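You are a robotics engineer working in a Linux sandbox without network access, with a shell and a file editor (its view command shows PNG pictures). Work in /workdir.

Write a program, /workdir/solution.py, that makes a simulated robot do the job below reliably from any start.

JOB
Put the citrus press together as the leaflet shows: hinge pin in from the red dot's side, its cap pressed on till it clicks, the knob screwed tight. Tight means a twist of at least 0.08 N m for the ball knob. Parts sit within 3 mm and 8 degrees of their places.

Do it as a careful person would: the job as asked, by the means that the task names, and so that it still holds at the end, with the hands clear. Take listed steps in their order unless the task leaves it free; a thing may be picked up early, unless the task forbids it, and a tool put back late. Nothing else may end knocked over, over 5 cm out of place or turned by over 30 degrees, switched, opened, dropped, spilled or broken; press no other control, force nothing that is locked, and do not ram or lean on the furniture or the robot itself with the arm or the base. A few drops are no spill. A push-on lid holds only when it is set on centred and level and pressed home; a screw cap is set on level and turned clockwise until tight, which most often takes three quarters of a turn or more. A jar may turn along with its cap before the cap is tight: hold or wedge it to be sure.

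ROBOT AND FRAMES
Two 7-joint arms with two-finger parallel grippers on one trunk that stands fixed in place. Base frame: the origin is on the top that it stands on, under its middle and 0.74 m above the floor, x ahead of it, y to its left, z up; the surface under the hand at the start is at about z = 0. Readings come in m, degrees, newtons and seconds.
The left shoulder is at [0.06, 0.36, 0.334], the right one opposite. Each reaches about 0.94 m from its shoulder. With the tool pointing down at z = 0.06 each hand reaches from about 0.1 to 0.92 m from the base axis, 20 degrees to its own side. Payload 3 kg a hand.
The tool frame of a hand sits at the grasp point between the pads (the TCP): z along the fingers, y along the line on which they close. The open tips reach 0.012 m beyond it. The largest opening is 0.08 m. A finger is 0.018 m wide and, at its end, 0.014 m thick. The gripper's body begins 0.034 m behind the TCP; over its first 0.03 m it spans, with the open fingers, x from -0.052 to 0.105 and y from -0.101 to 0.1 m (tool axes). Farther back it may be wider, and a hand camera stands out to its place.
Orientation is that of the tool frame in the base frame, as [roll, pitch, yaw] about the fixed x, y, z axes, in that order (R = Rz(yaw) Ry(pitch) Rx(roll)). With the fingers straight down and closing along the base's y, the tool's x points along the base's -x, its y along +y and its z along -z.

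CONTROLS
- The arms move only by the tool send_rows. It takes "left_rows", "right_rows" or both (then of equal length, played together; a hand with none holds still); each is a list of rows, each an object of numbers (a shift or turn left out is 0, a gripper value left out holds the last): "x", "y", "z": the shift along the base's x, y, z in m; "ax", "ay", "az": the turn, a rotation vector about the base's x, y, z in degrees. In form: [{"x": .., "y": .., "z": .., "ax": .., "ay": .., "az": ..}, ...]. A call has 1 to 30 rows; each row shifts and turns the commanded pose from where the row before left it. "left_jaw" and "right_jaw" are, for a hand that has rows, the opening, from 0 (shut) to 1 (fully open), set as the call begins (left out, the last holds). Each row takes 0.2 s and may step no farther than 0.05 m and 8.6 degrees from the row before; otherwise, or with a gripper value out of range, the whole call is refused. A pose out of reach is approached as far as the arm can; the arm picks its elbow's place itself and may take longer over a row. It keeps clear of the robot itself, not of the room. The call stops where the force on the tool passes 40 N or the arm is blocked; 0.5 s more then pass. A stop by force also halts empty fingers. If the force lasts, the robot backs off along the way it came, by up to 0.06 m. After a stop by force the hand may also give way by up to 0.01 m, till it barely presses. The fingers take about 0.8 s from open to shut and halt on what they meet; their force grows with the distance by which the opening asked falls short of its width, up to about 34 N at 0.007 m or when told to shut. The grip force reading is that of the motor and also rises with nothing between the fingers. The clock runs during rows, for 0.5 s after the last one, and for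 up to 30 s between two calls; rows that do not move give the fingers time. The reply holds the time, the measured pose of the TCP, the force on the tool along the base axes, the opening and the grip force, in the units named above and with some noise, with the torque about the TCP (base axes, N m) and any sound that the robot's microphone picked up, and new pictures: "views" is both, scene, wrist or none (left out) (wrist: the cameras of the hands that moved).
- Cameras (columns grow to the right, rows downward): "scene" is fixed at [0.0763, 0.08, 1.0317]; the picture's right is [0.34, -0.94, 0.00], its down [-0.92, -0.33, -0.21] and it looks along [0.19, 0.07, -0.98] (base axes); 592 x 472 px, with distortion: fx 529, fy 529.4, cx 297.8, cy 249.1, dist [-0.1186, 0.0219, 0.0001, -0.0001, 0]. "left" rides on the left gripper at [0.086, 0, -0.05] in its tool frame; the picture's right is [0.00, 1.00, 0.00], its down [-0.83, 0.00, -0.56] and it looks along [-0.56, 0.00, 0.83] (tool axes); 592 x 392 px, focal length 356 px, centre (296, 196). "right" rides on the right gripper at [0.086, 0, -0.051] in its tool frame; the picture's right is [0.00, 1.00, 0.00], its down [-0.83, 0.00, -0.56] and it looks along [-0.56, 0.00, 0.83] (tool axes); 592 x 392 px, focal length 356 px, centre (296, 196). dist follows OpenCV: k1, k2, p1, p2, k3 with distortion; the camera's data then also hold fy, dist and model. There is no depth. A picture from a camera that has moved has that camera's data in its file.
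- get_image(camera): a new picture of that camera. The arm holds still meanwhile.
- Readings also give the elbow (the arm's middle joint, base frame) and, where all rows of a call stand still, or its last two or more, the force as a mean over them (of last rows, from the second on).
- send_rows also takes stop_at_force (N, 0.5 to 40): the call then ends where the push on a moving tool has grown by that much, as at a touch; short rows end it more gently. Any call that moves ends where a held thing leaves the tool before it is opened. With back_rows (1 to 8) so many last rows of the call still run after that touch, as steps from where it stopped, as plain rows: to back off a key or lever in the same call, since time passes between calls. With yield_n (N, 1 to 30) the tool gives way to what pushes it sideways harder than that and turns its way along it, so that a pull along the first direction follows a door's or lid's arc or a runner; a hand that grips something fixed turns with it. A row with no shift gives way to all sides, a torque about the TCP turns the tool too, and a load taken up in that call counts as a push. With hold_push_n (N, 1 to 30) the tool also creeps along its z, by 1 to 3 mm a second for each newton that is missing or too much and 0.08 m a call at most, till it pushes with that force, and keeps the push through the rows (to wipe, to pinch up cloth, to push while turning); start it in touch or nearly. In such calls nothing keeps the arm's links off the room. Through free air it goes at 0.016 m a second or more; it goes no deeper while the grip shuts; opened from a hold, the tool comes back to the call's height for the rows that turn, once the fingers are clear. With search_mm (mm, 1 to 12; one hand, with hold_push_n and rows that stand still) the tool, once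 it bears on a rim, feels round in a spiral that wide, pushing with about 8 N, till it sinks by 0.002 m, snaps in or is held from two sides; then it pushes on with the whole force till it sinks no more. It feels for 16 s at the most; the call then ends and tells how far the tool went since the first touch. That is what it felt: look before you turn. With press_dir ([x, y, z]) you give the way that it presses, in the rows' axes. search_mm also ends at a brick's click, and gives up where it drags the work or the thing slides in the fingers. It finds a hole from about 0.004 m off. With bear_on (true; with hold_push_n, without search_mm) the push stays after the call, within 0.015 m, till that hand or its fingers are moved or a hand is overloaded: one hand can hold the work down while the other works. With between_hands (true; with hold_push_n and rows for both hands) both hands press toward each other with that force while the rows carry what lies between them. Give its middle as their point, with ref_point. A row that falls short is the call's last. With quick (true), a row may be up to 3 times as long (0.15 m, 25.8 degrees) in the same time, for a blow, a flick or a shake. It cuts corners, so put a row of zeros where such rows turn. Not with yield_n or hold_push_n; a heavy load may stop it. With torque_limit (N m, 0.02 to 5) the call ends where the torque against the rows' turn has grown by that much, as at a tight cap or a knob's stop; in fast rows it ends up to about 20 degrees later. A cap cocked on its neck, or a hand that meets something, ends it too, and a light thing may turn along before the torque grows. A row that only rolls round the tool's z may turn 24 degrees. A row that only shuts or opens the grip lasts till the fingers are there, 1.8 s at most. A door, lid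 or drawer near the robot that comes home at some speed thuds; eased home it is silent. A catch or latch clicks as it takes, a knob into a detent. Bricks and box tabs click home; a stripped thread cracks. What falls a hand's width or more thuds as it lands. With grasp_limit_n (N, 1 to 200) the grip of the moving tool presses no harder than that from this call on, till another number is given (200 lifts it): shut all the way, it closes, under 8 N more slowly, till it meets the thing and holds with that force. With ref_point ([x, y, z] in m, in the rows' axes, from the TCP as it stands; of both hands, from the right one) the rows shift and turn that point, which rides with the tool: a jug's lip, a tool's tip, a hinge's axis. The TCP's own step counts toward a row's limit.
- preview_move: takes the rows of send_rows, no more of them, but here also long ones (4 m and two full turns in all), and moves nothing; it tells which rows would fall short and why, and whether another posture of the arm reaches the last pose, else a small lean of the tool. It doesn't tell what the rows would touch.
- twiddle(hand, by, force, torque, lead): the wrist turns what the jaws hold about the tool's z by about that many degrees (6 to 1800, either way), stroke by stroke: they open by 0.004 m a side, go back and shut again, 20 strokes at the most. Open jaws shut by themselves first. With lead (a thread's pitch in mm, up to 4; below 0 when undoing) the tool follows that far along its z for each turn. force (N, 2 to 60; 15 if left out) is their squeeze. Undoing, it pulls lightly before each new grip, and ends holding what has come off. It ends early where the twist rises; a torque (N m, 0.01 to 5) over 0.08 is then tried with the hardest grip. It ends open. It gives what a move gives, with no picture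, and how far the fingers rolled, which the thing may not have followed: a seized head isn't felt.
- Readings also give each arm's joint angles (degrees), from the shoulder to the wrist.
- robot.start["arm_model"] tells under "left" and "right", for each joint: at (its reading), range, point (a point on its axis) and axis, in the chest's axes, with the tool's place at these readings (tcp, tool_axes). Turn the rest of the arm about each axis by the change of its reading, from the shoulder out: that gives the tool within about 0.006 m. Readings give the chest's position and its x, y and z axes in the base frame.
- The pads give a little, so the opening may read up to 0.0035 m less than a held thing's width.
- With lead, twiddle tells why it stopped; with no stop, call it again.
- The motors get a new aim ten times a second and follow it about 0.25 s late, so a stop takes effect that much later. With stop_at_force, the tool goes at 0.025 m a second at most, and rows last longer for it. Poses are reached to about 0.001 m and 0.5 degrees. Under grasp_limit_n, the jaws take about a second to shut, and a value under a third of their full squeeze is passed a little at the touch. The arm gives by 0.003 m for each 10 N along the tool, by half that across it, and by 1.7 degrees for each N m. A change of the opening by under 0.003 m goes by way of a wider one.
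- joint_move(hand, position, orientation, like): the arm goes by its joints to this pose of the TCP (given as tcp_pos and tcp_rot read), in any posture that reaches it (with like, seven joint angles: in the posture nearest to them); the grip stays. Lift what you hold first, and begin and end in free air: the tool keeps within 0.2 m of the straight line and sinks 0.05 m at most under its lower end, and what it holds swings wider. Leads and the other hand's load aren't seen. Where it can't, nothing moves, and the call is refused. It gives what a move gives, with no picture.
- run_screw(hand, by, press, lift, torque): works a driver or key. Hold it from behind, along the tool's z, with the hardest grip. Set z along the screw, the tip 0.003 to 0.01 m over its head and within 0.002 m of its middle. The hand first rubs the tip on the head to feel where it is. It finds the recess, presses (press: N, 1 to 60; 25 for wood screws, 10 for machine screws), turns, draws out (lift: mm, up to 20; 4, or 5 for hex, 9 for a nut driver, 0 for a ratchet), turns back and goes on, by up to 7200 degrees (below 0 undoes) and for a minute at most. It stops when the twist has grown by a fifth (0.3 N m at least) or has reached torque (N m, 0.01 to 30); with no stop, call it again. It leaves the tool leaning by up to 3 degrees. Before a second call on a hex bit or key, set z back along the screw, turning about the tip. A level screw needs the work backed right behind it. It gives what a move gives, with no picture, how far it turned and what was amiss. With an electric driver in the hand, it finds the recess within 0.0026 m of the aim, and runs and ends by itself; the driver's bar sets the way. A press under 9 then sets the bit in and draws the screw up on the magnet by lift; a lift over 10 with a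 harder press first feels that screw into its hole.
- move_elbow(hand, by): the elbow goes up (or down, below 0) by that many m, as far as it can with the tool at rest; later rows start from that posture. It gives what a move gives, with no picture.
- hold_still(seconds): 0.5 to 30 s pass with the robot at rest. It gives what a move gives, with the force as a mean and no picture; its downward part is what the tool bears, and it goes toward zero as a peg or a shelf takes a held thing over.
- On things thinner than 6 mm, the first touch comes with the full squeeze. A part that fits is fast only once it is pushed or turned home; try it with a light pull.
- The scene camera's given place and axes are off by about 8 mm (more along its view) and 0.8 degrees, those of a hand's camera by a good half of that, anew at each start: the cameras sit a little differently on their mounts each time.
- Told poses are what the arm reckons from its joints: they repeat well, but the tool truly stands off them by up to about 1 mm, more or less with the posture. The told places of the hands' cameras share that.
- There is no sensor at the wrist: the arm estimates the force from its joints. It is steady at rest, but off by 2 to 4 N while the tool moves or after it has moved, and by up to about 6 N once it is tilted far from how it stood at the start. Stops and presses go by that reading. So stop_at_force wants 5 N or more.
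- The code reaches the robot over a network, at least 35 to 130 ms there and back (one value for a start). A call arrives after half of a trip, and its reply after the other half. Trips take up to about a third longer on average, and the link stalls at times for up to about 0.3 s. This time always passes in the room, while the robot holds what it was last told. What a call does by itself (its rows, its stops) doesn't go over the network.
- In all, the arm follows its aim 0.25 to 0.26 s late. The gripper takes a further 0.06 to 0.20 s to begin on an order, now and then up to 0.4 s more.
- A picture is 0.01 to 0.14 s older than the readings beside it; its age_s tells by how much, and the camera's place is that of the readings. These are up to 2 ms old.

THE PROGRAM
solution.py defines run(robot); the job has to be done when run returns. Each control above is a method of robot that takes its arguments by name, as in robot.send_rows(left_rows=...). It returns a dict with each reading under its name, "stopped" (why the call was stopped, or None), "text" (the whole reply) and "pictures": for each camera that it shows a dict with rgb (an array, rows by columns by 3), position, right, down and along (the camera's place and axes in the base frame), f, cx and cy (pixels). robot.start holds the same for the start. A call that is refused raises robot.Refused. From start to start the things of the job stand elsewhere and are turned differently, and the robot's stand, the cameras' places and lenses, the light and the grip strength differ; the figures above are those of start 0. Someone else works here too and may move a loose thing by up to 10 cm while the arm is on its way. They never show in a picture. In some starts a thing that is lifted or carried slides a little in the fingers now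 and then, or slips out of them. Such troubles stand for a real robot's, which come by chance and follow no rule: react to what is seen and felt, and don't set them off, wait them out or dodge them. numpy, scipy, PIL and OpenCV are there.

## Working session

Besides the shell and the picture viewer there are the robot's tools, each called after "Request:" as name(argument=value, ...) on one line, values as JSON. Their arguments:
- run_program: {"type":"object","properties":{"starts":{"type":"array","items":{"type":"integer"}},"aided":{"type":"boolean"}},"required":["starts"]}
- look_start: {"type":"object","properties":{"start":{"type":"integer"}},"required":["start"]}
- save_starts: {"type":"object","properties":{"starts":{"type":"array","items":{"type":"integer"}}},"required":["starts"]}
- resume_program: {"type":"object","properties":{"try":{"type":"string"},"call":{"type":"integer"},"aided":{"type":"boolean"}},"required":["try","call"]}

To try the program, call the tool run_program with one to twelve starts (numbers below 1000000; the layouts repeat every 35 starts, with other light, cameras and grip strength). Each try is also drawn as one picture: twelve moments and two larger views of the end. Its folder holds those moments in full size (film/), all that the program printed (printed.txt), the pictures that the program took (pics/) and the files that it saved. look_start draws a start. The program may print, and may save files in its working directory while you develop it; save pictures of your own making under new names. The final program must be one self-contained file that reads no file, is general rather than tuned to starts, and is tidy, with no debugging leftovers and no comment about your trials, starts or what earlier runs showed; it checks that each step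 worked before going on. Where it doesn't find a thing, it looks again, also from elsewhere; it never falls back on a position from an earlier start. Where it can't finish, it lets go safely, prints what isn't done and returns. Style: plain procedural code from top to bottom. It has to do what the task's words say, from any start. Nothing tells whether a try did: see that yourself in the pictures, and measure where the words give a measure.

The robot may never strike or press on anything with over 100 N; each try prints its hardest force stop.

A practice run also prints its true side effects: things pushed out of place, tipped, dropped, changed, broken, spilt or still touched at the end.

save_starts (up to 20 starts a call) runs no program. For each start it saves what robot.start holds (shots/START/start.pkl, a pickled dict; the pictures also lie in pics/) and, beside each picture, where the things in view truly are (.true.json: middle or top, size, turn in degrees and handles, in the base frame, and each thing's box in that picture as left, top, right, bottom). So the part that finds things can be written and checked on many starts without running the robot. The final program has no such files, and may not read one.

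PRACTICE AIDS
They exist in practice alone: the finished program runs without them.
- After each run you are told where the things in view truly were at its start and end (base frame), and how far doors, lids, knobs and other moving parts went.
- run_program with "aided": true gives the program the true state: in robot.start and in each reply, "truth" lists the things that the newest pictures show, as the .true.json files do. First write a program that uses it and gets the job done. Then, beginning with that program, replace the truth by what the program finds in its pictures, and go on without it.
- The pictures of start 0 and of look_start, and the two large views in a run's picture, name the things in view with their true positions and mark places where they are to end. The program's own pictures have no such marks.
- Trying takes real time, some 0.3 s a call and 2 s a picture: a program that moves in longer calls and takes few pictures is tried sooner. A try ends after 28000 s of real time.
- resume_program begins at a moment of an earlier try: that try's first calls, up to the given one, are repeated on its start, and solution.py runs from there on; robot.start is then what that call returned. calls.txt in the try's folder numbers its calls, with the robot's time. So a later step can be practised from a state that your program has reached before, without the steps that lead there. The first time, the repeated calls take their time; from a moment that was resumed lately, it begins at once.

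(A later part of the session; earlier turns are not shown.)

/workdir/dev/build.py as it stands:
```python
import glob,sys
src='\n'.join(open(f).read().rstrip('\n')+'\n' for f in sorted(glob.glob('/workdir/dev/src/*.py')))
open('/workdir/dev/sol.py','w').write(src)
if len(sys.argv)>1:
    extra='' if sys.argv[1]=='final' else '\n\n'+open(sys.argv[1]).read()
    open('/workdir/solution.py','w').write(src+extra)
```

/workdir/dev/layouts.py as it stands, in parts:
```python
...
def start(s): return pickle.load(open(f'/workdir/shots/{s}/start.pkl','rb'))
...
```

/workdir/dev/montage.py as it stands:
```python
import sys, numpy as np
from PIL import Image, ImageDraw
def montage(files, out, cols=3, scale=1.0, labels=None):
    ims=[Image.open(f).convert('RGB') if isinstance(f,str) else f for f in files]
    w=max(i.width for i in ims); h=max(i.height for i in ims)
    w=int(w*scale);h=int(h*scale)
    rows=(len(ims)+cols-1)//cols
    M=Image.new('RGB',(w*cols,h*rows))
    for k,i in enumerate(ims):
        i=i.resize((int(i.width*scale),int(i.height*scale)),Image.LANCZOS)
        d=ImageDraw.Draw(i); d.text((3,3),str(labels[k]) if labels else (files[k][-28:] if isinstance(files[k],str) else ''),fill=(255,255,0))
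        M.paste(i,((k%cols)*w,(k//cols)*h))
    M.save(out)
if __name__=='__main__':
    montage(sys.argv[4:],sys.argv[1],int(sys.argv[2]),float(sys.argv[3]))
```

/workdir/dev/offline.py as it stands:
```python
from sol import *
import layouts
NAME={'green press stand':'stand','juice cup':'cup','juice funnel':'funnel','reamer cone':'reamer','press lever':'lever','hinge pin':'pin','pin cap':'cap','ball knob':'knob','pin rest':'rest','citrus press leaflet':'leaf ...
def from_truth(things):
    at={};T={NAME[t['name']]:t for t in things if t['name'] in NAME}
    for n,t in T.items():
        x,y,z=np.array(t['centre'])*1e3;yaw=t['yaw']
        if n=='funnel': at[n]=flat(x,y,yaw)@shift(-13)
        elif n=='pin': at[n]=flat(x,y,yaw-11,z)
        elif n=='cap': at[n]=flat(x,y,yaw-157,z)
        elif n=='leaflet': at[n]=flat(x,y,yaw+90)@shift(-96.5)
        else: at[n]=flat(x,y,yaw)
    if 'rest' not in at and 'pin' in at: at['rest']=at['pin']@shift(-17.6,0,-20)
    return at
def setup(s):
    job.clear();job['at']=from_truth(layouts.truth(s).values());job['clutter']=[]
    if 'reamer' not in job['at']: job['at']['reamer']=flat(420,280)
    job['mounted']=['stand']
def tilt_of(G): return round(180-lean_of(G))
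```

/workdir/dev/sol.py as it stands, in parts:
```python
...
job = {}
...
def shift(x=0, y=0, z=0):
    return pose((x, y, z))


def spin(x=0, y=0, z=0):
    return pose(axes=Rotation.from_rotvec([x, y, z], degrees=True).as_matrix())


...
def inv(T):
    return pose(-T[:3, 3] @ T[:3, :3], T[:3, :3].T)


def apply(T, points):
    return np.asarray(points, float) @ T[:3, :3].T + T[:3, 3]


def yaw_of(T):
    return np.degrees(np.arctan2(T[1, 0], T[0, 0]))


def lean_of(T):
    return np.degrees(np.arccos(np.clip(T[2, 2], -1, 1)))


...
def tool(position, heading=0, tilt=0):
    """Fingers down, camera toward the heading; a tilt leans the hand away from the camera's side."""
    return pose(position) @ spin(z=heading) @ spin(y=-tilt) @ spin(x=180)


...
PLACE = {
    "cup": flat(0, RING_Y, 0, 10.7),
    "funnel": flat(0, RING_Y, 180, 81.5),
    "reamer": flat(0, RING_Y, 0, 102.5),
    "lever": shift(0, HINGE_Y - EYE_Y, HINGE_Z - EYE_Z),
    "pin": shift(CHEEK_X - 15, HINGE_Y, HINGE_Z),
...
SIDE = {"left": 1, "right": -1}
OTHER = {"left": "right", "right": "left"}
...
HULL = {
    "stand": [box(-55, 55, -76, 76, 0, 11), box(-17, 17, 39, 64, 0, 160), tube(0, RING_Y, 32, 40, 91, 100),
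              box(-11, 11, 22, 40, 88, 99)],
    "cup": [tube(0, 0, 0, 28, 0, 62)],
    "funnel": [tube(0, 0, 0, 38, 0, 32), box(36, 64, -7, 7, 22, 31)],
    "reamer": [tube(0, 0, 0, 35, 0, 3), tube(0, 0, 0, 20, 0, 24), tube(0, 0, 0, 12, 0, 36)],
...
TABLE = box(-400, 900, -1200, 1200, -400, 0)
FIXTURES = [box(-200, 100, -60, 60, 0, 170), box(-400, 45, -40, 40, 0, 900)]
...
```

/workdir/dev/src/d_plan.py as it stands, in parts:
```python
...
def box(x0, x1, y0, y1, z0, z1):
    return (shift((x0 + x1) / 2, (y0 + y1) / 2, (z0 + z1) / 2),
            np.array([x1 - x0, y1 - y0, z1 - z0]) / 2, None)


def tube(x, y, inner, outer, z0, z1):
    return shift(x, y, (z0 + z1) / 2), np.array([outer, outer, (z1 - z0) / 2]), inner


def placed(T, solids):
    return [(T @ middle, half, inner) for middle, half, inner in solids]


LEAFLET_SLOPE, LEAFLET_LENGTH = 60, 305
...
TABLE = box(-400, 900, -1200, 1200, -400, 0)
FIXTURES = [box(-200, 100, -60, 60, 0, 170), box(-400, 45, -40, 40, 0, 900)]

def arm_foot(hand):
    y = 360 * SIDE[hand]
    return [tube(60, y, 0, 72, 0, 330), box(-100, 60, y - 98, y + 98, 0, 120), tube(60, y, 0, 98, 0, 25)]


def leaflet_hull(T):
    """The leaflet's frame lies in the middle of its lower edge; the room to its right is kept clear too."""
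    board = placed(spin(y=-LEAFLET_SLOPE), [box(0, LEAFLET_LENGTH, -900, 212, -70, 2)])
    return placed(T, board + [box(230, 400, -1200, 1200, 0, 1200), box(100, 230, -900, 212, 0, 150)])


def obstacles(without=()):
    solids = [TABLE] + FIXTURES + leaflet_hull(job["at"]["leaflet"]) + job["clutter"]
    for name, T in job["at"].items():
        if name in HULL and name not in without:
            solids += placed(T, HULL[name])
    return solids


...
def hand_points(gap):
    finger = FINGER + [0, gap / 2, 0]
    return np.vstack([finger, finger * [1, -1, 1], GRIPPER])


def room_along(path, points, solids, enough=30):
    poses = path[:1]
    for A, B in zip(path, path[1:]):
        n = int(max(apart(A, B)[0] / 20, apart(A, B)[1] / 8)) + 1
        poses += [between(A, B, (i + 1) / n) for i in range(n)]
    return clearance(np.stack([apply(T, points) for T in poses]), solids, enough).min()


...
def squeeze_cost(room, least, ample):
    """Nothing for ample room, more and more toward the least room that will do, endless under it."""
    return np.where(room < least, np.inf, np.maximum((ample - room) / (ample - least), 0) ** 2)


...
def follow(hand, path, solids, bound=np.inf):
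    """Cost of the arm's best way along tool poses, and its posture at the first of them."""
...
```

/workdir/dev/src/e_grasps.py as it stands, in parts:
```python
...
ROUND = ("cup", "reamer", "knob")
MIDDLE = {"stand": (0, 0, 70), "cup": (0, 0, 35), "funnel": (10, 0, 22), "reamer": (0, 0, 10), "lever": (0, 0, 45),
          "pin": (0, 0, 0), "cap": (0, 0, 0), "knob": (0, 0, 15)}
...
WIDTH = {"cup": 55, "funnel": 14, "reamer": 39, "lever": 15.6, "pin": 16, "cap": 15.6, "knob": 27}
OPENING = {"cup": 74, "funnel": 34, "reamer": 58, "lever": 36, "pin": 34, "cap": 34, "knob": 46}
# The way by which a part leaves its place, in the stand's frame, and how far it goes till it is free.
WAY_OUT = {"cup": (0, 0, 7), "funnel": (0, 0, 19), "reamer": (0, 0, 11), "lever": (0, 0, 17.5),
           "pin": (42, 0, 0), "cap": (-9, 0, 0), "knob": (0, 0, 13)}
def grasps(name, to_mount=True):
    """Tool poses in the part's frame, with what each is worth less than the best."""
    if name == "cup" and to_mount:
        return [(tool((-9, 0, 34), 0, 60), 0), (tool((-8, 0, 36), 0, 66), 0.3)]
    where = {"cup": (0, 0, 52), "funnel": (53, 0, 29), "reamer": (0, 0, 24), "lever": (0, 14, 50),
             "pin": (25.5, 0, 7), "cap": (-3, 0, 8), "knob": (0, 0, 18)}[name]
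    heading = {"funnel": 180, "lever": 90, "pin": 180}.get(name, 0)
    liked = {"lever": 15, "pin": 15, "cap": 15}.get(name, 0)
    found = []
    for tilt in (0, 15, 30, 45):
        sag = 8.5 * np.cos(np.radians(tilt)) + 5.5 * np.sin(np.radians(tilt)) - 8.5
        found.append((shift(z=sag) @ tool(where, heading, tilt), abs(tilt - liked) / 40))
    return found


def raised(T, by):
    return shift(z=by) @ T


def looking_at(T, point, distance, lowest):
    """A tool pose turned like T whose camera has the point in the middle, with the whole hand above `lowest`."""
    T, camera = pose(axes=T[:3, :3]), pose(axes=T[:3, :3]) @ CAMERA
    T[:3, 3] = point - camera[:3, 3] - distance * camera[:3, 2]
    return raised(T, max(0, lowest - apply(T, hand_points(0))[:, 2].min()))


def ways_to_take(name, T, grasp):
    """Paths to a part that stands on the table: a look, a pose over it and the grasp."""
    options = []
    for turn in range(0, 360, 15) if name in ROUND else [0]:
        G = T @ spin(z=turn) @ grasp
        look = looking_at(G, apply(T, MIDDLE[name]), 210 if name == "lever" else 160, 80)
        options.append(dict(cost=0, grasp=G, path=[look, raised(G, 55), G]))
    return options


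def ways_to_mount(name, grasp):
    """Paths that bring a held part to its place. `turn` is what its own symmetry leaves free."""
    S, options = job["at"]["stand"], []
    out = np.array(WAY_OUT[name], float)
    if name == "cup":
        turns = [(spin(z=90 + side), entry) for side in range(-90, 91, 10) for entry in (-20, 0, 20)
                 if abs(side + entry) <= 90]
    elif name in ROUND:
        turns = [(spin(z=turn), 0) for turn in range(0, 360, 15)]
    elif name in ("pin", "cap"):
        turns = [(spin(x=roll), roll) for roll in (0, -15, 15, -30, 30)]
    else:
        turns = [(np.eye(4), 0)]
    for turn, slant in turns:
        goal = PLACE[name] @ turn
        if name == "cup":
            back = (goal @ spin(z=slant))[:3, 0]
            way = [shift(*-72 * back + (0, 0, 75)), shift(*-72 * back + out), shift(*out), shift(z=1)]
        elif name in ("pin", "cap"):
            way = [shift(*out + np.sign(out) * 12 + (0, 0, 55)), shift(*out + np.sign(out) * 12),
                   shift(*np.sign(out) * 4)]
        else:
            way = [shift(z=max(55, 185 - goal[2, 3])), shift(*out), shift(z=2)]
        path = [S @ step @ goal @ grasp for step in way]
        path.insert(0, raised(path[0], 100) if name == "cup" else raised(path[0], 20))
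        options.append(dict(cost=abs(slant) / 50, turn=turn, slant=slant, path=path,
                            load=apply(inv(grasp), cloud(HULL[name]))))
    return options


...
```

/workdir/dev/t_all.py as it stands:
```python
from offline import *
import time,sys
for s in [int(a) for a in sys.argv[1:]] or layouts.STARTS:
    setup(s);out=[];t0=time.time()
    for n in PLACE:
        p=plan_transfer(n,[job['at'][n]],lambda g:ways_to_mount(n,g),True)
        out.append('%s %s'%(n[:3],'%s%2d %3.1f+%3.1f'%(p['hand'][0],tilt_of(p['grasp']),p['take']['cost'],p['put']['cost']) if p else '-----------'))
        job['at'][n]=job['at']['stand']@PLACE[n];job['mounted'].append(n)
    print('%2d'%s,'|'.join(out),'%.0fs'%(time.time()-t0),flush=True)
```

```bash
cd /workdir/dev && python3 - <<'E'
s=open('src/e_grasps.py').read()
s=s.replace('''            way = [shift(*-72 * back + (0, 0, 75)), shift(*-72 * back + out), shift(*out), shift(z=1)]
''','''            lean = goal @ shift(-26.5) @ spin(y=-6) @ shift(26.5) @ inv(goal)
            way = [shift(*-70 * back + (0, 0, 75)) @ lean, shift(*-70 * back + out) @ lean, shift(*out) @ lean,
                   shift(z=1)]
''').replace('"cup": (0, 0, 7)','"cup": (0, 0, 6)')
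open('src/e_grasps.py','w').write(s)
E
python3 build.py; cat > t_why.py <<'E'
from offline import *
import sys
s=int(sys.argv[1]);name=sys.argv[2];setup(s)
for n in PLACE:
    if n==name: break
    job['at'][n]=job['at']['stand']@PLACE[n];job['mounted'].append(n)
print(s,name,'part',np.round(job['at'][name][:2,3]),round(yaw_of(job['at'][name])),'stand',np.round(job['at']['stand'][:2,3]),round(yaw_of(job['at']['stand'])))
def why(opts,gap):
    res=[]
    for o in opts:
        pts=hand_points(gap);d={n:room_along(o['path'],pts,placed(T,HULL[n])) for n,T in job['at'].items() if n in HULL and n!=name}
        d['leaf']=room_along(o['path'],pts,leaflet_hull(job['at']['leaflet']));d['table']=room_along(o['path'],pts,[TABLE]);d['fix']=room_along(o['path'],pts,FIXTURES)
        d['foot']=room_along(o['path'],pts,arm_foot('left'))-10
        arms=[round(float(follow(h,o['path'],obstacles([name])+arm_foot(OTHER[h]))[0]),1) for h in SIDE]
        res.append((min(arms)+4*float(squeeze_cost(min(d.values()),2,16)),-min(d.values()),{n:round(v) for n,v in d.items() if v<12},arms))
    return min(res,key=lambda r:r[:2])[2:]
for g,c in grasps(name):
    print('  tilt',tilt_of(g),'take',why(ways_to_take(name,job['at'][name],g),OPENING[name]),'put',why(ways_to_mount(name,g),WIDTH[name]+8))
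E
for a in "25 cup" "3 lever" "8 lever" "17 lever" "4 pin" "5 pin" "9 pin" "10 cap" "18 cap" "16 knob" "23 reamer"; do python3 t_why.py $a; done
```

```text
25 cup part [217. 403.] 63 stand [406. 206.] -8
  tilt 60 take ({'table': 8}, [0.3, inf]) put ({'stand': 6}, [0.5, 1.4])
  tilt 66 take ({'table': 3}, [0.3, inf]) put ({'stand': 7}, [0.6, 1.5])
3 lever part [360. 385.] -90 stand [312. 269.] 101
  tilt 0 take ({'stand': -1, 'cup': 11, 'funnel': -1, 'reamer': -1}, [2.8, inf]) put ({'reamer': 8}, [5.0, 0.5])
  tilt 15 take ({'stand': -1, 'cup': 6, 'funnel': -1, 'reamer': -1}, [3.9, 3.9]) put ({'reamer': 8}, [1.9, 0.6])
  tilt 30 take ({'stand': -1, 'cup': -1, 'funnel': -1, 'reamer': -1}, [inf, inf]) put ({'reamer': 7}, [0.1, 0.7])
  tilt 45 take ({'stand': -1, 'cup': -1, 'funnel': -1, 'reamer': -1, 'foot': -2}, [inf, inf]) put ({'reamer': 6}, [0.4, 4.1])
8 lever part [339. 212.] 77 stand [352.  83.] -89
  tilt 0 take ({'stand': -1, 'cup': 12, 'funnel': -1, 'reamer': -1}, [5.1, 0.5]) put ({'reamer': 8}, [0.3, 0.3])
  tilt 15 take ({'stand': -1, 'cup': 6, 'funnel': -1, 'reamer': 1}, [1.5, 0.6]) put ({'reamer': 8}, [1.0, 0.4])
  tilt 30 take ({'stand': -1, 'cup': -1, 'funnel': -1, 'reamer': -1}, [0.5, 0.7]) put ({'reamer': 7}, [1.5, 0.3])
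  tilt 45 take ({'stand': -1, 'cup': -1, 'funnel': -1, 'reamer': -1, 'leaf': 5}, [1.4, 1.9]) put ({'reamer': 6}, [2.4, 1.3])
17 lever part [159. 118.] -149 stand [414. 156.] -76
  tilt 0 take ({'fix': -1}, [inf, 1.1]) put ({'reamer': 8}, [0.2, 0.3])
  tilt 15 take ({'fix': -1}, [2.5, 2.8]) put ({'reamer': 8}, [0.8, 0.3])
  tilt 30 take ({'fix': -1}, [inf, 3.7]) put ({'reamer': 7}, [1.2, 0.4])
  tilt 45 take ({'fix': 2, 'foot': -11}, [inf, inf]) put ({'reamer': 6}, [1.8, 1.8])
4 pin part [437. 220.] -82 stand [381. 451.] -86
  tilt 0 take ({'rest': 8, 'leaf': -1}, [0.2, 1.4]) put ({'stand': 5}, [0.1, inf])
  tilt 15 take ({'rest': 7, 'leaf': -1}, [0.3, 1.5]) put ({'stand': 2, 'lever': 11}, [0.2, inf])
  tilt 30 take ({'rest': 7, 'leaf': -1}, [0.3, 0.8]) put ({'stand': 0, 'lever': 9}, [0.5, inf])
  tilt 45 take ({'rest': 7, 'leaf': -1}, [0.4, 1.0]) put ({'stand': 0, 'lever': 8}, [1.5, 1.1])
5 pin part [290. -34.] -118 stand [159. 153.] 92
  tilt 0 take ({'rest': 8}, [0.3, 0.7]) put ({'stand': 5, 'lever': 3, 'foot': -5}, [inf, 0.5])
  tilt 15 take ({'rest': 7}, [0.4, 1.0]) put ({'stand': 2, 'lever': 11, 'foot': -11}, [inf, inf])
  tilt 30 take ({'rest': 7}, [0.4, 1.9]) put ({'stand': 0, 'lever': 9, 'foot': -11}, [inf, inf])
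  tilt 45 take ({'rest': 7}, [0.6, inf]) put ({'stand': -1, 'lever': 8, 'foot': -11}, [inf, inf])
9 pin part [460. -10.] -83 stand [426. 146.] -91
  tilt 0 take ({'rest': 8, 'leaf': -1}, [0.5, 1.2]) put ({'stand': 5}, [0.2, 1.6])
  tilt 15 take ({'rest': 7, 'leaf': -1}, [0.5, 0.4]) put ({'stand': 2, 'lever': 11}, [0.2, 1.7])
  tilt 30 take ({'rest': 7, 'leaf': -1}, [0.6, 0.6]) put ({'stand': 0, 'lever': 9}, [0.2, 0.4])
  tilt 45 take ({'rest': 7, 'leaf': -1}, [0.8, 0.8]) put ({'stand': 0, 'lever': 8}, [0.4, 1.2])
10 cap part [288. -21.] -80 stand [346. 113.] -42
  tilt 0 take ({'lever': -1, 'rest': 9}, [2.2, 2.1]) put ({'stand': 5, 'lever': 8, 'pin': 8}, [2.0, 0.2])
  tilt 15 take ({'lever': -1, 'rest': 8}, [inf, inf]) put ({'stand': 2, 'lever': 11, 'pin': 8}, [5.6, 0.3])
  tilt 30 take ({'stand': 5, 'funnel': 2, 'reamer': 6, 'lever': -1, 'rest': 8}, [inf, inf]) put ({'stand': -1, 'lever': 9, 'pin': 9}, [1.7, 0.5])
  tilt 45 take ({'stand': -1, 'cup': 8, 'funnel': -1, 'reamer': -1, 'lever': -1, 'rest': 8}, [inf, inf]) put ({'stand': 1, 'lever': 9, 'pin': 8}, [2.4, 1.1])
18 cap part [303.  60.] -96 stand [430. 117.] -173
  tilt 0 take ({'stand': 11, 'pin': 1, 'rest': 9}, [1.4, 0.3]) put ({'stand': 5, 'pin': 9}, [0.1, 0.3])
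  tilt 15 take ({'stand': 6, 'funnel': 4, 'reamer': 9, 'lever': 11, 'pin': 0, 'rest': 8}, [1.0, 0.4]) put ({'stand': 2, 'lever': 11, 'pin': 8}, [0.3, 0.4])
  tilt 30 take ({'stand': -1, 'cup': 9, 'funnel': -1, 'reamer': -1, 'lever': -1, 'pin': 1, 'rest': 8}, [1.2, 0.5]) put ({'stand': -1, 'lever': 9, 'pin': 9}, [0.3, 0.5])
  tilt 45 take ({'stand': -1, 'cup': -1, 'funnel': -1, 'reamer': -1, 'lever': -1, 'pin': 7, 'rest': 8}, [1.5, 0.7]) put ({'stand': 1, 'lever': 9, 'pin': 8}, [inf, inf])
16 knob part [105. -70.] 1 stand [372.  90.] -83
  tilt 0 take ({'table': 6, 'fix': -1}, [inf, inf]) put ({'lever': 12}, [1.6, 0.8])
  tilt 15 take ({'table': 5, 'fix': -1}, [inf, inf]) put ({'lever': 11}, [0.5, 0.4])
  tilt 30 take ({'table': 5, 'fix': -1}, [inf, inf]) put ({'lever': 11}, [0.1, 0.2])
  tilt 45 take ({'table': 5, 'fix': -1}, [inf, inf]) put ({'lever': 10}, [0.1, 0.3])
23 reamer part [138. -39.] 41 stand [299.  91.] 100
  tilt 0 take ({'fix': -1}, [inf, inf]) put ({'stand': 8, 'funnel': 3}, [1.0, 0.2])
  tilt 15 take ({'table': 11, 'fix': -1}, [inf, inf]) put ({'stand': 5, 'funnel': 2}, [0.0, 1.9])
  tilt 30 take ({'table': 11, 'fix': -1}, [inf, inf]) put ({'stand': 8, 'funnel': 2}, [0.1, 0.6])
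  tilt 45 take ({'stand': 7, 'table': 11, 'fix': 1}, [3.5, 0.4]) put ({'stand': 11, 'funnel': 2}, [0.2, 0.7])
```

```bash
cd /workdir && python3 - <<'E'
from PIL import Image
import sys,json,numpy as np,cv2; sys.path.insert(0,'dev')
from montage import montage
import layouts
ims=[];lab=[]
for s in layouts.STARTS:
    p=layouts.start(s)['pictures']['scene'];R=np.array([p['right'],p['down'],p['along']])
    q=R@(np.array([0.03,0,0.05])-p['position']);u=q[:2]/q[2]*p['f']+[p['cx'],p['cy']];h,w=p['rgb'].shape[:2]
    if 40<u[0]<w-40 and 40<u[1]<h-30 and len(ims)<11:
        ims.append(Image.fromarray(p['rgb']).crop((u[0]-110,u[1]-110,u[0]+110,u[1]+110)).resize((440,440),Image.BICUBIC));lab.append('%d %s'%(s,np.round(p['position'],2)))
ims.append(Image.open('runs/004_start0/pics/073_right.png').crop((200,0,592,392)));lab.append('')
montage(ims,'dev/m1.png',4,0.9,lab)
E
```

```text
(no output)
```

View /workdir/dev/m1.png

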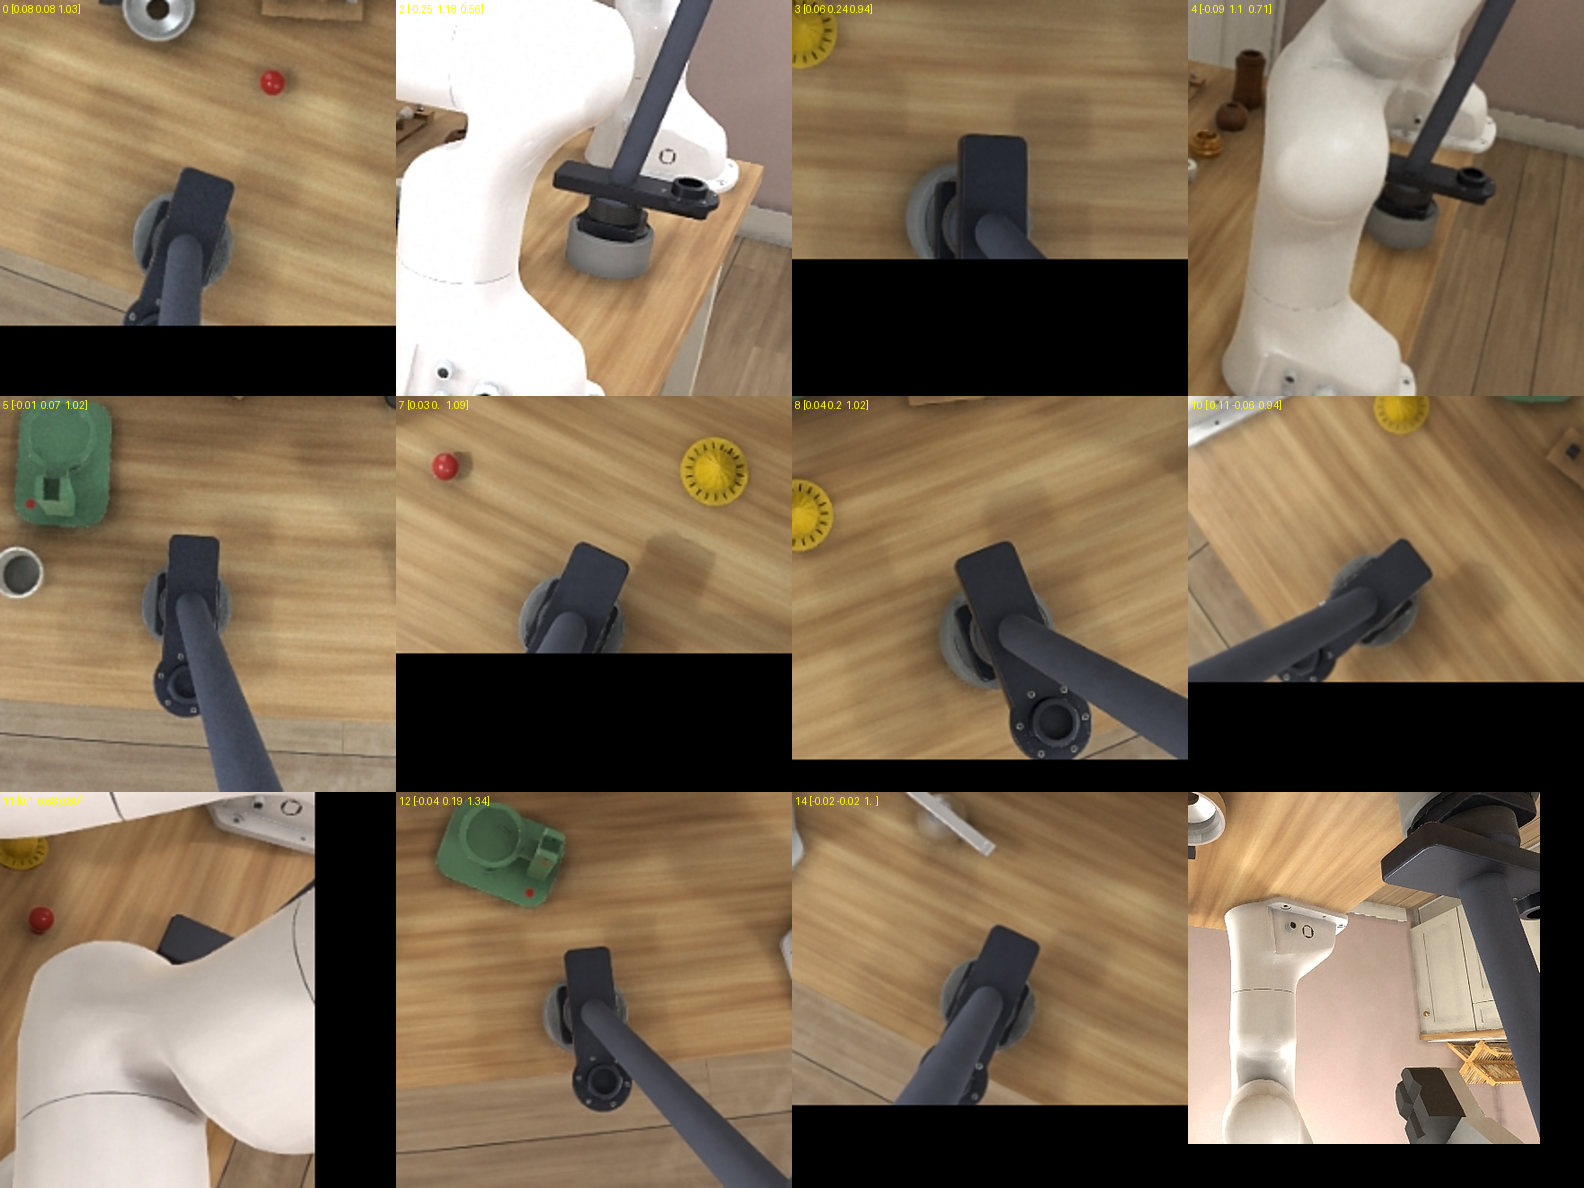

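```bash
cd /workdir/dev && python3 - <<'E'
s=open('src/d_plan.py').read()
s=s.replace('FIXTURES = [box(-200, 100, -60, 60, 0, 170), box(-400, 45, -40, 40, 0, 900)]','MAST = [tube(0, 0, 0, 52, 0, 120), box(-140, 74, -30, 30, 95, 150), box(-400, 22, -22, 22, 0, 1200)]').replace('FIXTURES','MAST')
a=s.index('def leaflet_hull');b=s.index('def obstacles')
s=s[:a]+'''def leaflet_hull(T):
    """A leaflet on its easel with the wall behind it. Its frame lies in the middle of its lower edge."""
    board = placed(spin(y=-LEAFLET_SLOPE), [box(0, LEAFLET_LENGTH, -212, 212, -70, 2)])
    return placed(T, board + [box(100, 230, -212, 212, 0, 150)]) + placed(shift(T[0, 3]), [WALL])


'''+s[b:]
s=s.replace('MAST = [','WALL = box(215, 400, -1200, 1200, 0, 1200)\nMAST = [')
open('src/d_plan.py','w').write(s)
s=open('src/e_grasps.py').read()
a=s.index('    where = {"cup"');b=s.index('def raised')
s=s[:a]+'''    found = []
    for tilt in (0, 15, 30, 45) if name in ROUND else (0, 15, 30, 45, -15, -30):
        reach = 9 + 0.115 * abs(tilt)
        sag = 8.5 * np.cos(np.radians(tilt)) + 5.5 * np.sin(np.radians(abs(tilt))) - 8.5
        where = {"cup": (0, 0, 52), "funnel": (42 + reach, 0, 29), "reamer": (0, 0, 24), "lever": (0, 14, 50),
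                 "pin": (16 + reach, 0, 7), "cap": (6 - reach, 0, 8), "knob": (0, 0, 18)}[name]
        heading = {"funnel": 180, "lever": 90, "pin": 180}.get(name, 0)
        cost = abs(tilt - (15 if name in ("lever", "pin", "cap") else 0)) / 40
        found.append((shift(z=sag) @ tool(where, heading, tilt), cost))
        if name in ("funnel", "lever") and not to_mount:
            found.append((shift(z=sag) @ tool(where, heading + 180, -tilt), cost + 0.5))
    return found


'''+s[b:]
a=s.index('    options = []\n    for turn in range');b=s.index('def ways_to_mount')
s=s[:a]+'''    turns, options = [(np.eye(4), 0)], []
    if name in ROUND:
        turns = [(spin(z=turn), 0) for turn in range(0, 360, 15)]
    elif name in ("pin", "cap"):
        turns += [(spin(x=roll), 0.5) for roll in (-14, 14)]
    for turn, cost in turns:
        G = T @ turn @ grasp
        look = looking_at(G, apply(T, MIDDLE[name]), 210 if name == "lever" else 160, 80)
        options.append(dict(cost=cost, turn=turn, path=[look, raised(G, 55), G]))
    return options


'''+s[b:]
s=s.replace('shift(*np.sign(out) * 4)]','shift(*np.sign(out) * 9)]').replace('"pin": 34, "cap": 34','"pin": 30, "cap": 30')
s=s.replace('shift(*out), shift(z=2)]','shift(*out), shift(z=7)]')
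open('src/e_grasps.py','w').write(s)
s=open('offline.py').read()
s=s.replace("def tilt_of(G): return round(180-lean_of(G))","""    L=job['at']['leaflet'];job['clutter']=leaflet_hull(shift(L[0,3],L[1,3]-550))
def tilt_of(G): return round(np.degrees(np.arcsin(G[2,0])))""")
open('offline.py','w').write(s)
E
sed -i 's/FIXTURES/MAST/' t_why.py; sed -i "s/%s%2d %3.1f+%3.1f/%s%3d %3.1f+%3.1f/; s/'-----------'/'------------'/" t_all.py; python3 build.py; python3 t_all.py
```

```text
 0 cup ------------|fun r 30 1.0+0.7|rea r  0 0.7+0.3|lev l 30 0.6+0.6|pin l 15 2.0+1.8|cap l  0 1.7+1.1|kno l  0 2.3+0.2 3s
 1 cup ------------|fun l 15 1.1+4.4|rea r  0 0.6+0.4|lev r 15 1.3+0.5|pin l  0 1.6+1.3|cap r  0 1.3+1.6|kno r 30 3.6+0.3 2s
 2 cup ------------|fun l 15 0.8+1.9|rea r 30 1.4+1.0|lev l-30 1.2+0.7|pin r 15 2.1+2.0|cap l 15 4.2+1.2|kno l 45 6.0+0.6 3s
 3 cup l 60 4.7+2.7|fun l 15 2.3+2.3|rea r  0 1.0+0.5|lev l-30 1.7+5.3|pin r  0 2.5+2.6|cap r  0 1.4+1.7|kno r  0 2.9+0.7 6s
 4 cup l 60 2.1+2.8|fun l 30 0.4+0.5|rea r 45 2.3+1.0|lev l 30 0.5+3.6|pin l  0 1.5+1.4|cap l 15 2.9+1.2|kno l 45 2.9+0.3 8s
 5 cup ------------|fun l 30 0.3+0.4|rea r  0 0.6+0.6|lev r 15 0.8+0.4|pin ------------|cap r 15 1.5+2.5|kno r  0 3.0+0.2 2s
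 6 cup ------------|fun r 15 4.8+1.2|rea r  0 0.7+0.6|lev r  0 0.7+0.9|pin l 15 2.1+1.3|cap r  0 1.2+1.3|kno r 15 3.0+1.0 4s
 7 cup l 60 5.5+2.9|fun l 15 1.4+2.1|rea l  0 0.6+0.2|lev r 15 0.7+0.6|pin l  0 1.7+1.0|cap r  0 1.6+1.3|kno r 30 3.7+0.4 3s
 8 cup ------------|fun r  0 1.1+2.1|rea r  0 0.9+0.2|lev ------------|pin l  0 1.6+1.2|cap r  0 1.8+1.3|kno r  0 2.3+0.6 2s
 9 cup l 60 2.0+2.8|fun l 15 0.3+1.4|rea r  0 0.7+0.3|lev ------------|pin l 45 2.6+1.4|cap r  0 3.8+1.5|kno l 15 2.7+0.5 4s
10 cup l 60 5.0+2.9|fun r  0 1.3+2.1|rea r  0 1.0+0.2|lev r  0 1.7+0.4|pin l 15 2.0+1.5|cap ------------|kno r  0 2.3+0.1 3s
11 cup ------------|fun r 15 2.5+1.1|rea r 30 0.8+0.3|lev r  0 0.8+0.5|pin r  0 1.6+1.5|cap r  0 1.3+1.6|kno l  0 2.3+0.1 3s
12 cup l 60 1.8+3.4|fun r 15 2.5+1.1|rea r  0 0.8+0.7|lev r 15 0.7+0.5|pin l-15 2.1+1.5|cap r  0 1.3+1.1|kno r  0 2.3+0.2 5s
14 cup l 60 4.6+2.8|fun r  0 1.4+2.3|rea r  0 0.8+0.3|lev r 15 0.8+0.4|pin l  0 1.7+1.2|cap r  0 1.2+1.5|kno r 15 2.9+0.2 5s
15 cup ------------|fun l  0 1.5+2.0|rea l  0 0.7+0.1|lev ------------|pin r  0 1.6+1.2|cap r-15 1.6+1.1|kno r  0 2.7+0.3 2s
16 cup l 60 11.3+2.9|fun r 15 0.8+1.2|rea r  0 0.6+0.2|lev r 15 0.8+0.5|pin l  0 1.7+1.2|cap r  0 1.9+1.3|kno l 15 2.8+0.4 3s
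17 cup l 60 1.8+2.8|fun r 15 1.0+1.4|rea l  0 0.8+0.2|lev r  0 0.7+0.5|pin l  0 1.6+1.3|cap r  0 1.3+1.5|kno r  0 2.4+0.2 4s
18 cup l 60 8.4+3.7|fun r 15 0.8+1.4|rea l  0 0.7+0.1|lev r 15 0.4+0.6|pin l  0 1.6+0.9|cap l-30 1.8+1.3|kno r  0 2.4+0.5 4s
19 cup ------------|fun l 15 0.5+3.4|rea r 15 1.0+0.8|lev l 30 0.7+3.8|pin l 15 1.8+1.5|cap l-15 2.0+1.3|kno r  0 2.5+0.6 4s
20 cup l 60 1.8+2.8|fun l 30 2.0+1.4|rea r  0 0.6+0.3|lev ------------|pin l  0 1.8+1.0|cap r  0 1.3+1.5|kno r  0 2.3+0.2 3s
21 cup l 60 1.8+2.9|fun l  0 4.1+2.5|rea l  0 0.8+0.1|lev r 15 0.8+1.3|pin l  0 1.6+1.0|cap r  0 1.2+1.3|kno r  0 3.3+0.4 3s
22 cup l 60 2.0+2.9|fun l 30 1.8+0.6|rea r 15 1.2+0.8|lev l 30 0.3+3.4|pin l  0 1.6+1.1|cap l  0 1.4+1.1|kno r  0 2.6+0.7 3s
23 cup ------------|fun l 15 1.0+0.9|rea l 15 0.7+0.2|lev r  0 0.5+0.4|pin r  0 2.1+1.0|cap r  0 1.2+2.0|kno r  0 3.1+0.2 2s
24 cup l 60 1.7+3.1|fun l 15 0.5+1.2|rea r  0 0.7+0.3|lev r 30 2.0+0.8|pin l  0 1.6+1.1|cap ------------|kno r  0 3.8+0.2 4s
25 cup l 60 1.7+2.8|fun l-15 0.9+2.8|rea r  0 0.7+0.4|lev r 15 0.7+0.8|pin l  0 1.8+1.0|cap l-30 2.1+0.7|kno r 45 4.6+0.6 4s
26 cup l 60 2.2+4.3|fun l 30 0.3+1.2|rea r  0 0.7+0.3|lev r 15 0.8+0.5|pin l  0 1.6+1.1|cap r-15 1.6+1.2|kno r 45 4.5+0.5 3s
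27 cup l 60 1.7+2.8|fun l 45 0.6+0.4|rea l 45 1.9+3.2|lev l-15 0.2+1.7|pin l 15 1.9+1.6|cap l 15 4.5+1.4|kno r  0 2.5+1.0 5s
28 cup l 60 1.8+3.1|fun l-15 0.4+2.7|rea l  0 0.6+0.3|lev r  0 0.4+0.9|pin l 30 2.2+1.4|cap ------------|kno r  0 2.3+0.2 3s
29 cup l 60 2.2+3.4|fun l 15 1.7+0.9|rea r  0 0.9+0.2|lev r 15 0.7+0.5|pin r  0 1.8+1.1|cap r-30 2.4+1.0|kno l  0 2.5+0.6 3s
30 cup ------------|fun l 30 0.3+0.5|rea r  0 0.7+0.3|lev r 15 0.7+0.6|pin r  0 1.7+1.2|cap r-15 1.6+1.4|kno r 15 2.9+0.4 3s
31 cup l 60 1.8+2.8|fun r  0 1.1+2.2|rea r  0 0.7+0.2|lev ------------|pin l  0 1.8+1.1|cap r  0 4.4+1.4|kno r  0 2.6+0.1 3s
32 cup ------------|fun l 15 3.1+1.0|rea l  0 0.7+0.2|lev ------------|pin r-15 1.9+1.0|cap r  0 1.2+1.6|kno r  0 2.4+0.3 4s
33 cup l 60 1.8+2.8|fun l 15 1.6+2.1|rea r 30 4.6+0.7|lev l-15 1.6+1.0|pin l 45 2.2+1.3|cap r-30 2.1+2.1|kno r  0 2.6+1.0 5s
34 cup l 60 1.9+2.9|fun l 45 1.1+1.6|rea r  0 1.4+0.4|lev l-30 0.6+0.7|pin r  0 2.2+1.6|cap r  0 1.9+1.5|kno l  0 2.3+0.3 4s
```

```bash
cd /workdir/dev && for a in "5 pin" "24 cap" "3 lever" "4 lever" "1 funnel" "2 knob" "16 cup" "1 cup" "5 cup" "19 cup"; do python3 t_why.py $a; done
```

```text
5 pin part [290. -34.] -118 stand [159. 153.] 92
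  tilt 0 take ({'rest': 8}, [0.3, 0.7]) put ({'stand': 9, 'lever': 7, 'foot': -5}, [inf, 0.4])
  tilt 15 take ({'rest': 7}, [0.3, 1.1]) put ({'stand': 8, 'foot': -11}, [inf, inf])
  tilt 30 take ({'rest': 7}, [0.4, 1.9]) put ({'stand': 8, 'foot': -11}, [inf, inf])
  tilt 45 take ({'rest': 7}, [0.6, inf]) put ({'stand': 9, 'foot': -11}, [inf, inf])
  tilt -15 take ({'rest': 7}, [0.5, 0.2]) put ({'stand': 10, 'foot': 5}, [inf, inf])
  tilt -30 take ({'rest': 7}, [1.4, 0.3]) put ({'stand': 0, 'lever': 9}, [inf, inf])
24 cap part [329.   8.] -101 stand [450.   3.] -2
  tilt 0 take ({'stand': -1, 'cup': -1, 'funnel': -1, 'reamer': 0, 'lever': -1, 'rest': 9}, [1.0, 0.3]) put ({'stand': 9, 'pin': 9}, [0.1, 0.2])
  tilt 15 take ({'stand': -1, 'cup': -1, 'funnel': -1, 'reamer': -1, 'lever': -1, 'pin': 11, 'rest': 8}, [0.4, 0.3]) put ({'stand': 8, 'pin': 9}, [0.1, 0.2])
  tilt 30 take ({'stand': -1, 'cup': -1, 'funnel': -1, 'reamer': -1, 'lever': -1, 'pin': -1, 'rest': 8}, [0.8, 0.4]) put ({'stand': 8, 'pin': 8}, [0.3, 0.6])
  tilt 45 take ({'stand': 0, 'funnel': 0, 'reamer': 5, 'lever': 10, 'pin': 0, 'rest': 2, 'table': 8}, [1.1, 0.6]) put ({'stand': 9, 'pin': 9}, [1.7, 0.5])
  tilt -15 take ({'stand': -1, 'cup': -1, 'funnel': -1, 'reamer': -1, 'lever': -1, 'rest': 8}, [0.6, 0.3]) put ({'stand': 10, 'pin': 10}, [0.4, 0.2])
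  tilt -30 take ({'stand': -1, 'cup': -1, 'funnel': -1, 'reamer': -1, 'lever': -1, 'rest': 8}, [0.6, 1.1]) put ({'stand': 11, 'pin': 11}, [0.2, 0.3])
3 lever part [360. 385.] -90 stand [312. 269.] 101
  tilt 0 take ({'stand': -1, 'cup': 11, 'funnel': -1, 'reamer': -1}, [2.8, inf]) put ({}, [5.0, 0.5])
  tilt 15 take ({'stand': -1, 'cup': 6, 'funnel': -1, 'reamer': -1}, [3.9, 3.2]) put ({}, [1.9, 0.6])
  tilt 30 take ({'stand': -1, 'cup': -1, 'funnel': -1, 'reamer': -1}, [inf, inf]) put ({'reamer': 11}, [0.1, 0.7])
  tilt 45 take ({'stand': -1, 'cup': -1, 'funnel': -1, 'reamer': -1, 'foot': -2}, [inf, inf]) put ({'reamer': 11}, [0.5, 4.1])
  tilt -15 take ({'stand': -1, 'funnel': -1, 'reamer': 3}, [0.9, inf]) put ({'reamer': 12}, [inf, 0.4])
  tilt -30 take ({'stand': 7, 'funnel': 9}, [0.2, inf]) put ({'reamer': 11}, [4.9, 0.6])
4 lever part [179. 620.] 143 stand [381. 451.] -86
  tilt 0 take ({}, [inf, inf]) put ({}, [3.2, inf])
  tilt 15 take ({}, [2.6, inf]) put ({}, [inf, inf])
  tilt 30 take ({}, [0.5, inf]) put ({'reamer': 11}, [3.2, inf])
  tilt 45 take ({}, [0.2, inf]) put ({'reamer': 11}, [inf, inf])
  tilt -15 take ({}, [4.0, inf]) put ({'reamer': 12}, [0.9, inf])
  tilt -30 take ({'foot': -6}, [inf, inf]) put ({'reamer': 11}, [0.0, inf])
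1 funnel part [416. 327.] 95 stand [399. 197.] -74
  tilt 0 take ({'stand': 5}, [1.2, inf]) put ({'stand': 6}, [2.2, 0.5])
  tilt 15 take ({}, [1.1, inf]) put ({'stand': 10}, [3.6, 0.6])
  tilt 30 take ({}, [0.5, inf]) put ({}, [inf, 0.9])
  tilt 45 take ({'lever': 11}, [0.4, inf]) put ({}, [5.6, inf])
  tilt -15 take ({'stand': -1}, [1.3, 1.5]) put ({'stand': 5}, [1.1, 0.5])
  tilt -30 take ({'stand': -1, 'cup': 12}, [2.6, 2.4]) put ({'stand': -1}, [0.9, 0.5])
2 knob part [122. 493.] 177 stand [365. 420.] -107
  tilt 0 take ({'table': 6, 'foot': 11}, [inf, inf]) put ({}, [inf, inf])
  tilt 15 take ({'table': 5, 'foot': -6}, [4.7, inf]) put ({'lever': 11}, [inf, 4.6])
  tilt 30 take ({'table': 5, 'foot': 3}, [inf, inf]) put ({'lever': 11}, [inf, 1.6])
  tilt 45 take ({'table': 5}, [3.1, inf]) put ({}, [0.3, inf])
16 cup part [351. 209.] -82 stand [372.  90.] -83
  tilt 60 take ({'funnel': 2, 'table': 8}, [6.7, inf]) put ({'stand': 6, 'cap': 7}, [0.7, 2.0])
  tilt 66 take ({'funnel': 2, 'table': 3, 'foot': 11}, [6.4, inf]) put ({'stand': 4, 'reamer': 12, 'cap': 5}, [0.9, inf])
1 cup part [184. 393.] 179 stand [399. 197.] -74
  tilt 60 take ({'lever': -1, 'table': 8}, [1.2, inf]) put ({'stand': 6}, [0.6, 1.3])
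  tilt 66 take ({'lever': -1, 'table': 3}, [0.5, inf]) put ({'stand': 7}, [0.7, 1.3])
5 cup part [ 24. 190.] -62 stand [159. 153.] 92
  tilt 60 take ({'table': 8, 'fix': -1, 'foot': 7}, [inf, inf]) put ({'stand': 6, 'pin': 8}, [0.5, 1.2])
  tilt 66 take ({'table': 3, 'fix': -1, 'foot': 8}, [inf, inf]) put ({'stand': 4, 'cap': 10}, [0.7, 1.6])
19 cup part [264. 395.] -93 stand [413. 369.] -71
  tilt 60 take ({'stand': 1, 'lever': 1, 'table': 8}, [0.4, inf]) put ({'stand': 6, 'pin': 10, 'cap': 8}, [0.6, inf])
  tilt 66 take ({'lever': -1, 'table': 3}, [2.4, inf]) put ({'stand': 4, 'pin': 10, 'cap': 8, 'rest': 9}, [1.0, 3.9])
```

```bash
cd /workdir && python3 - <<'E'
from PIL import Image
import sys,numpy as np; sys.path.insert(0,'dev')
from montage import montage
import layouts
ims=[];lab=[]
for s in layouts.STARTS:
    d=layouts.start(s);ims.append(Image.fromarray(d['pictures']['scene']['rgb']).resize((320,255),Image.LANCZOS));lab.append('%d L%s R%s'%(s,np.round(d['left_tcp_pos'],2)[:2],np.round(d['right_tcp_pos'],2)[:2]))
montage(ims,'dev/m1.png',6,1,lab)
E
```

```text
(no output)
```

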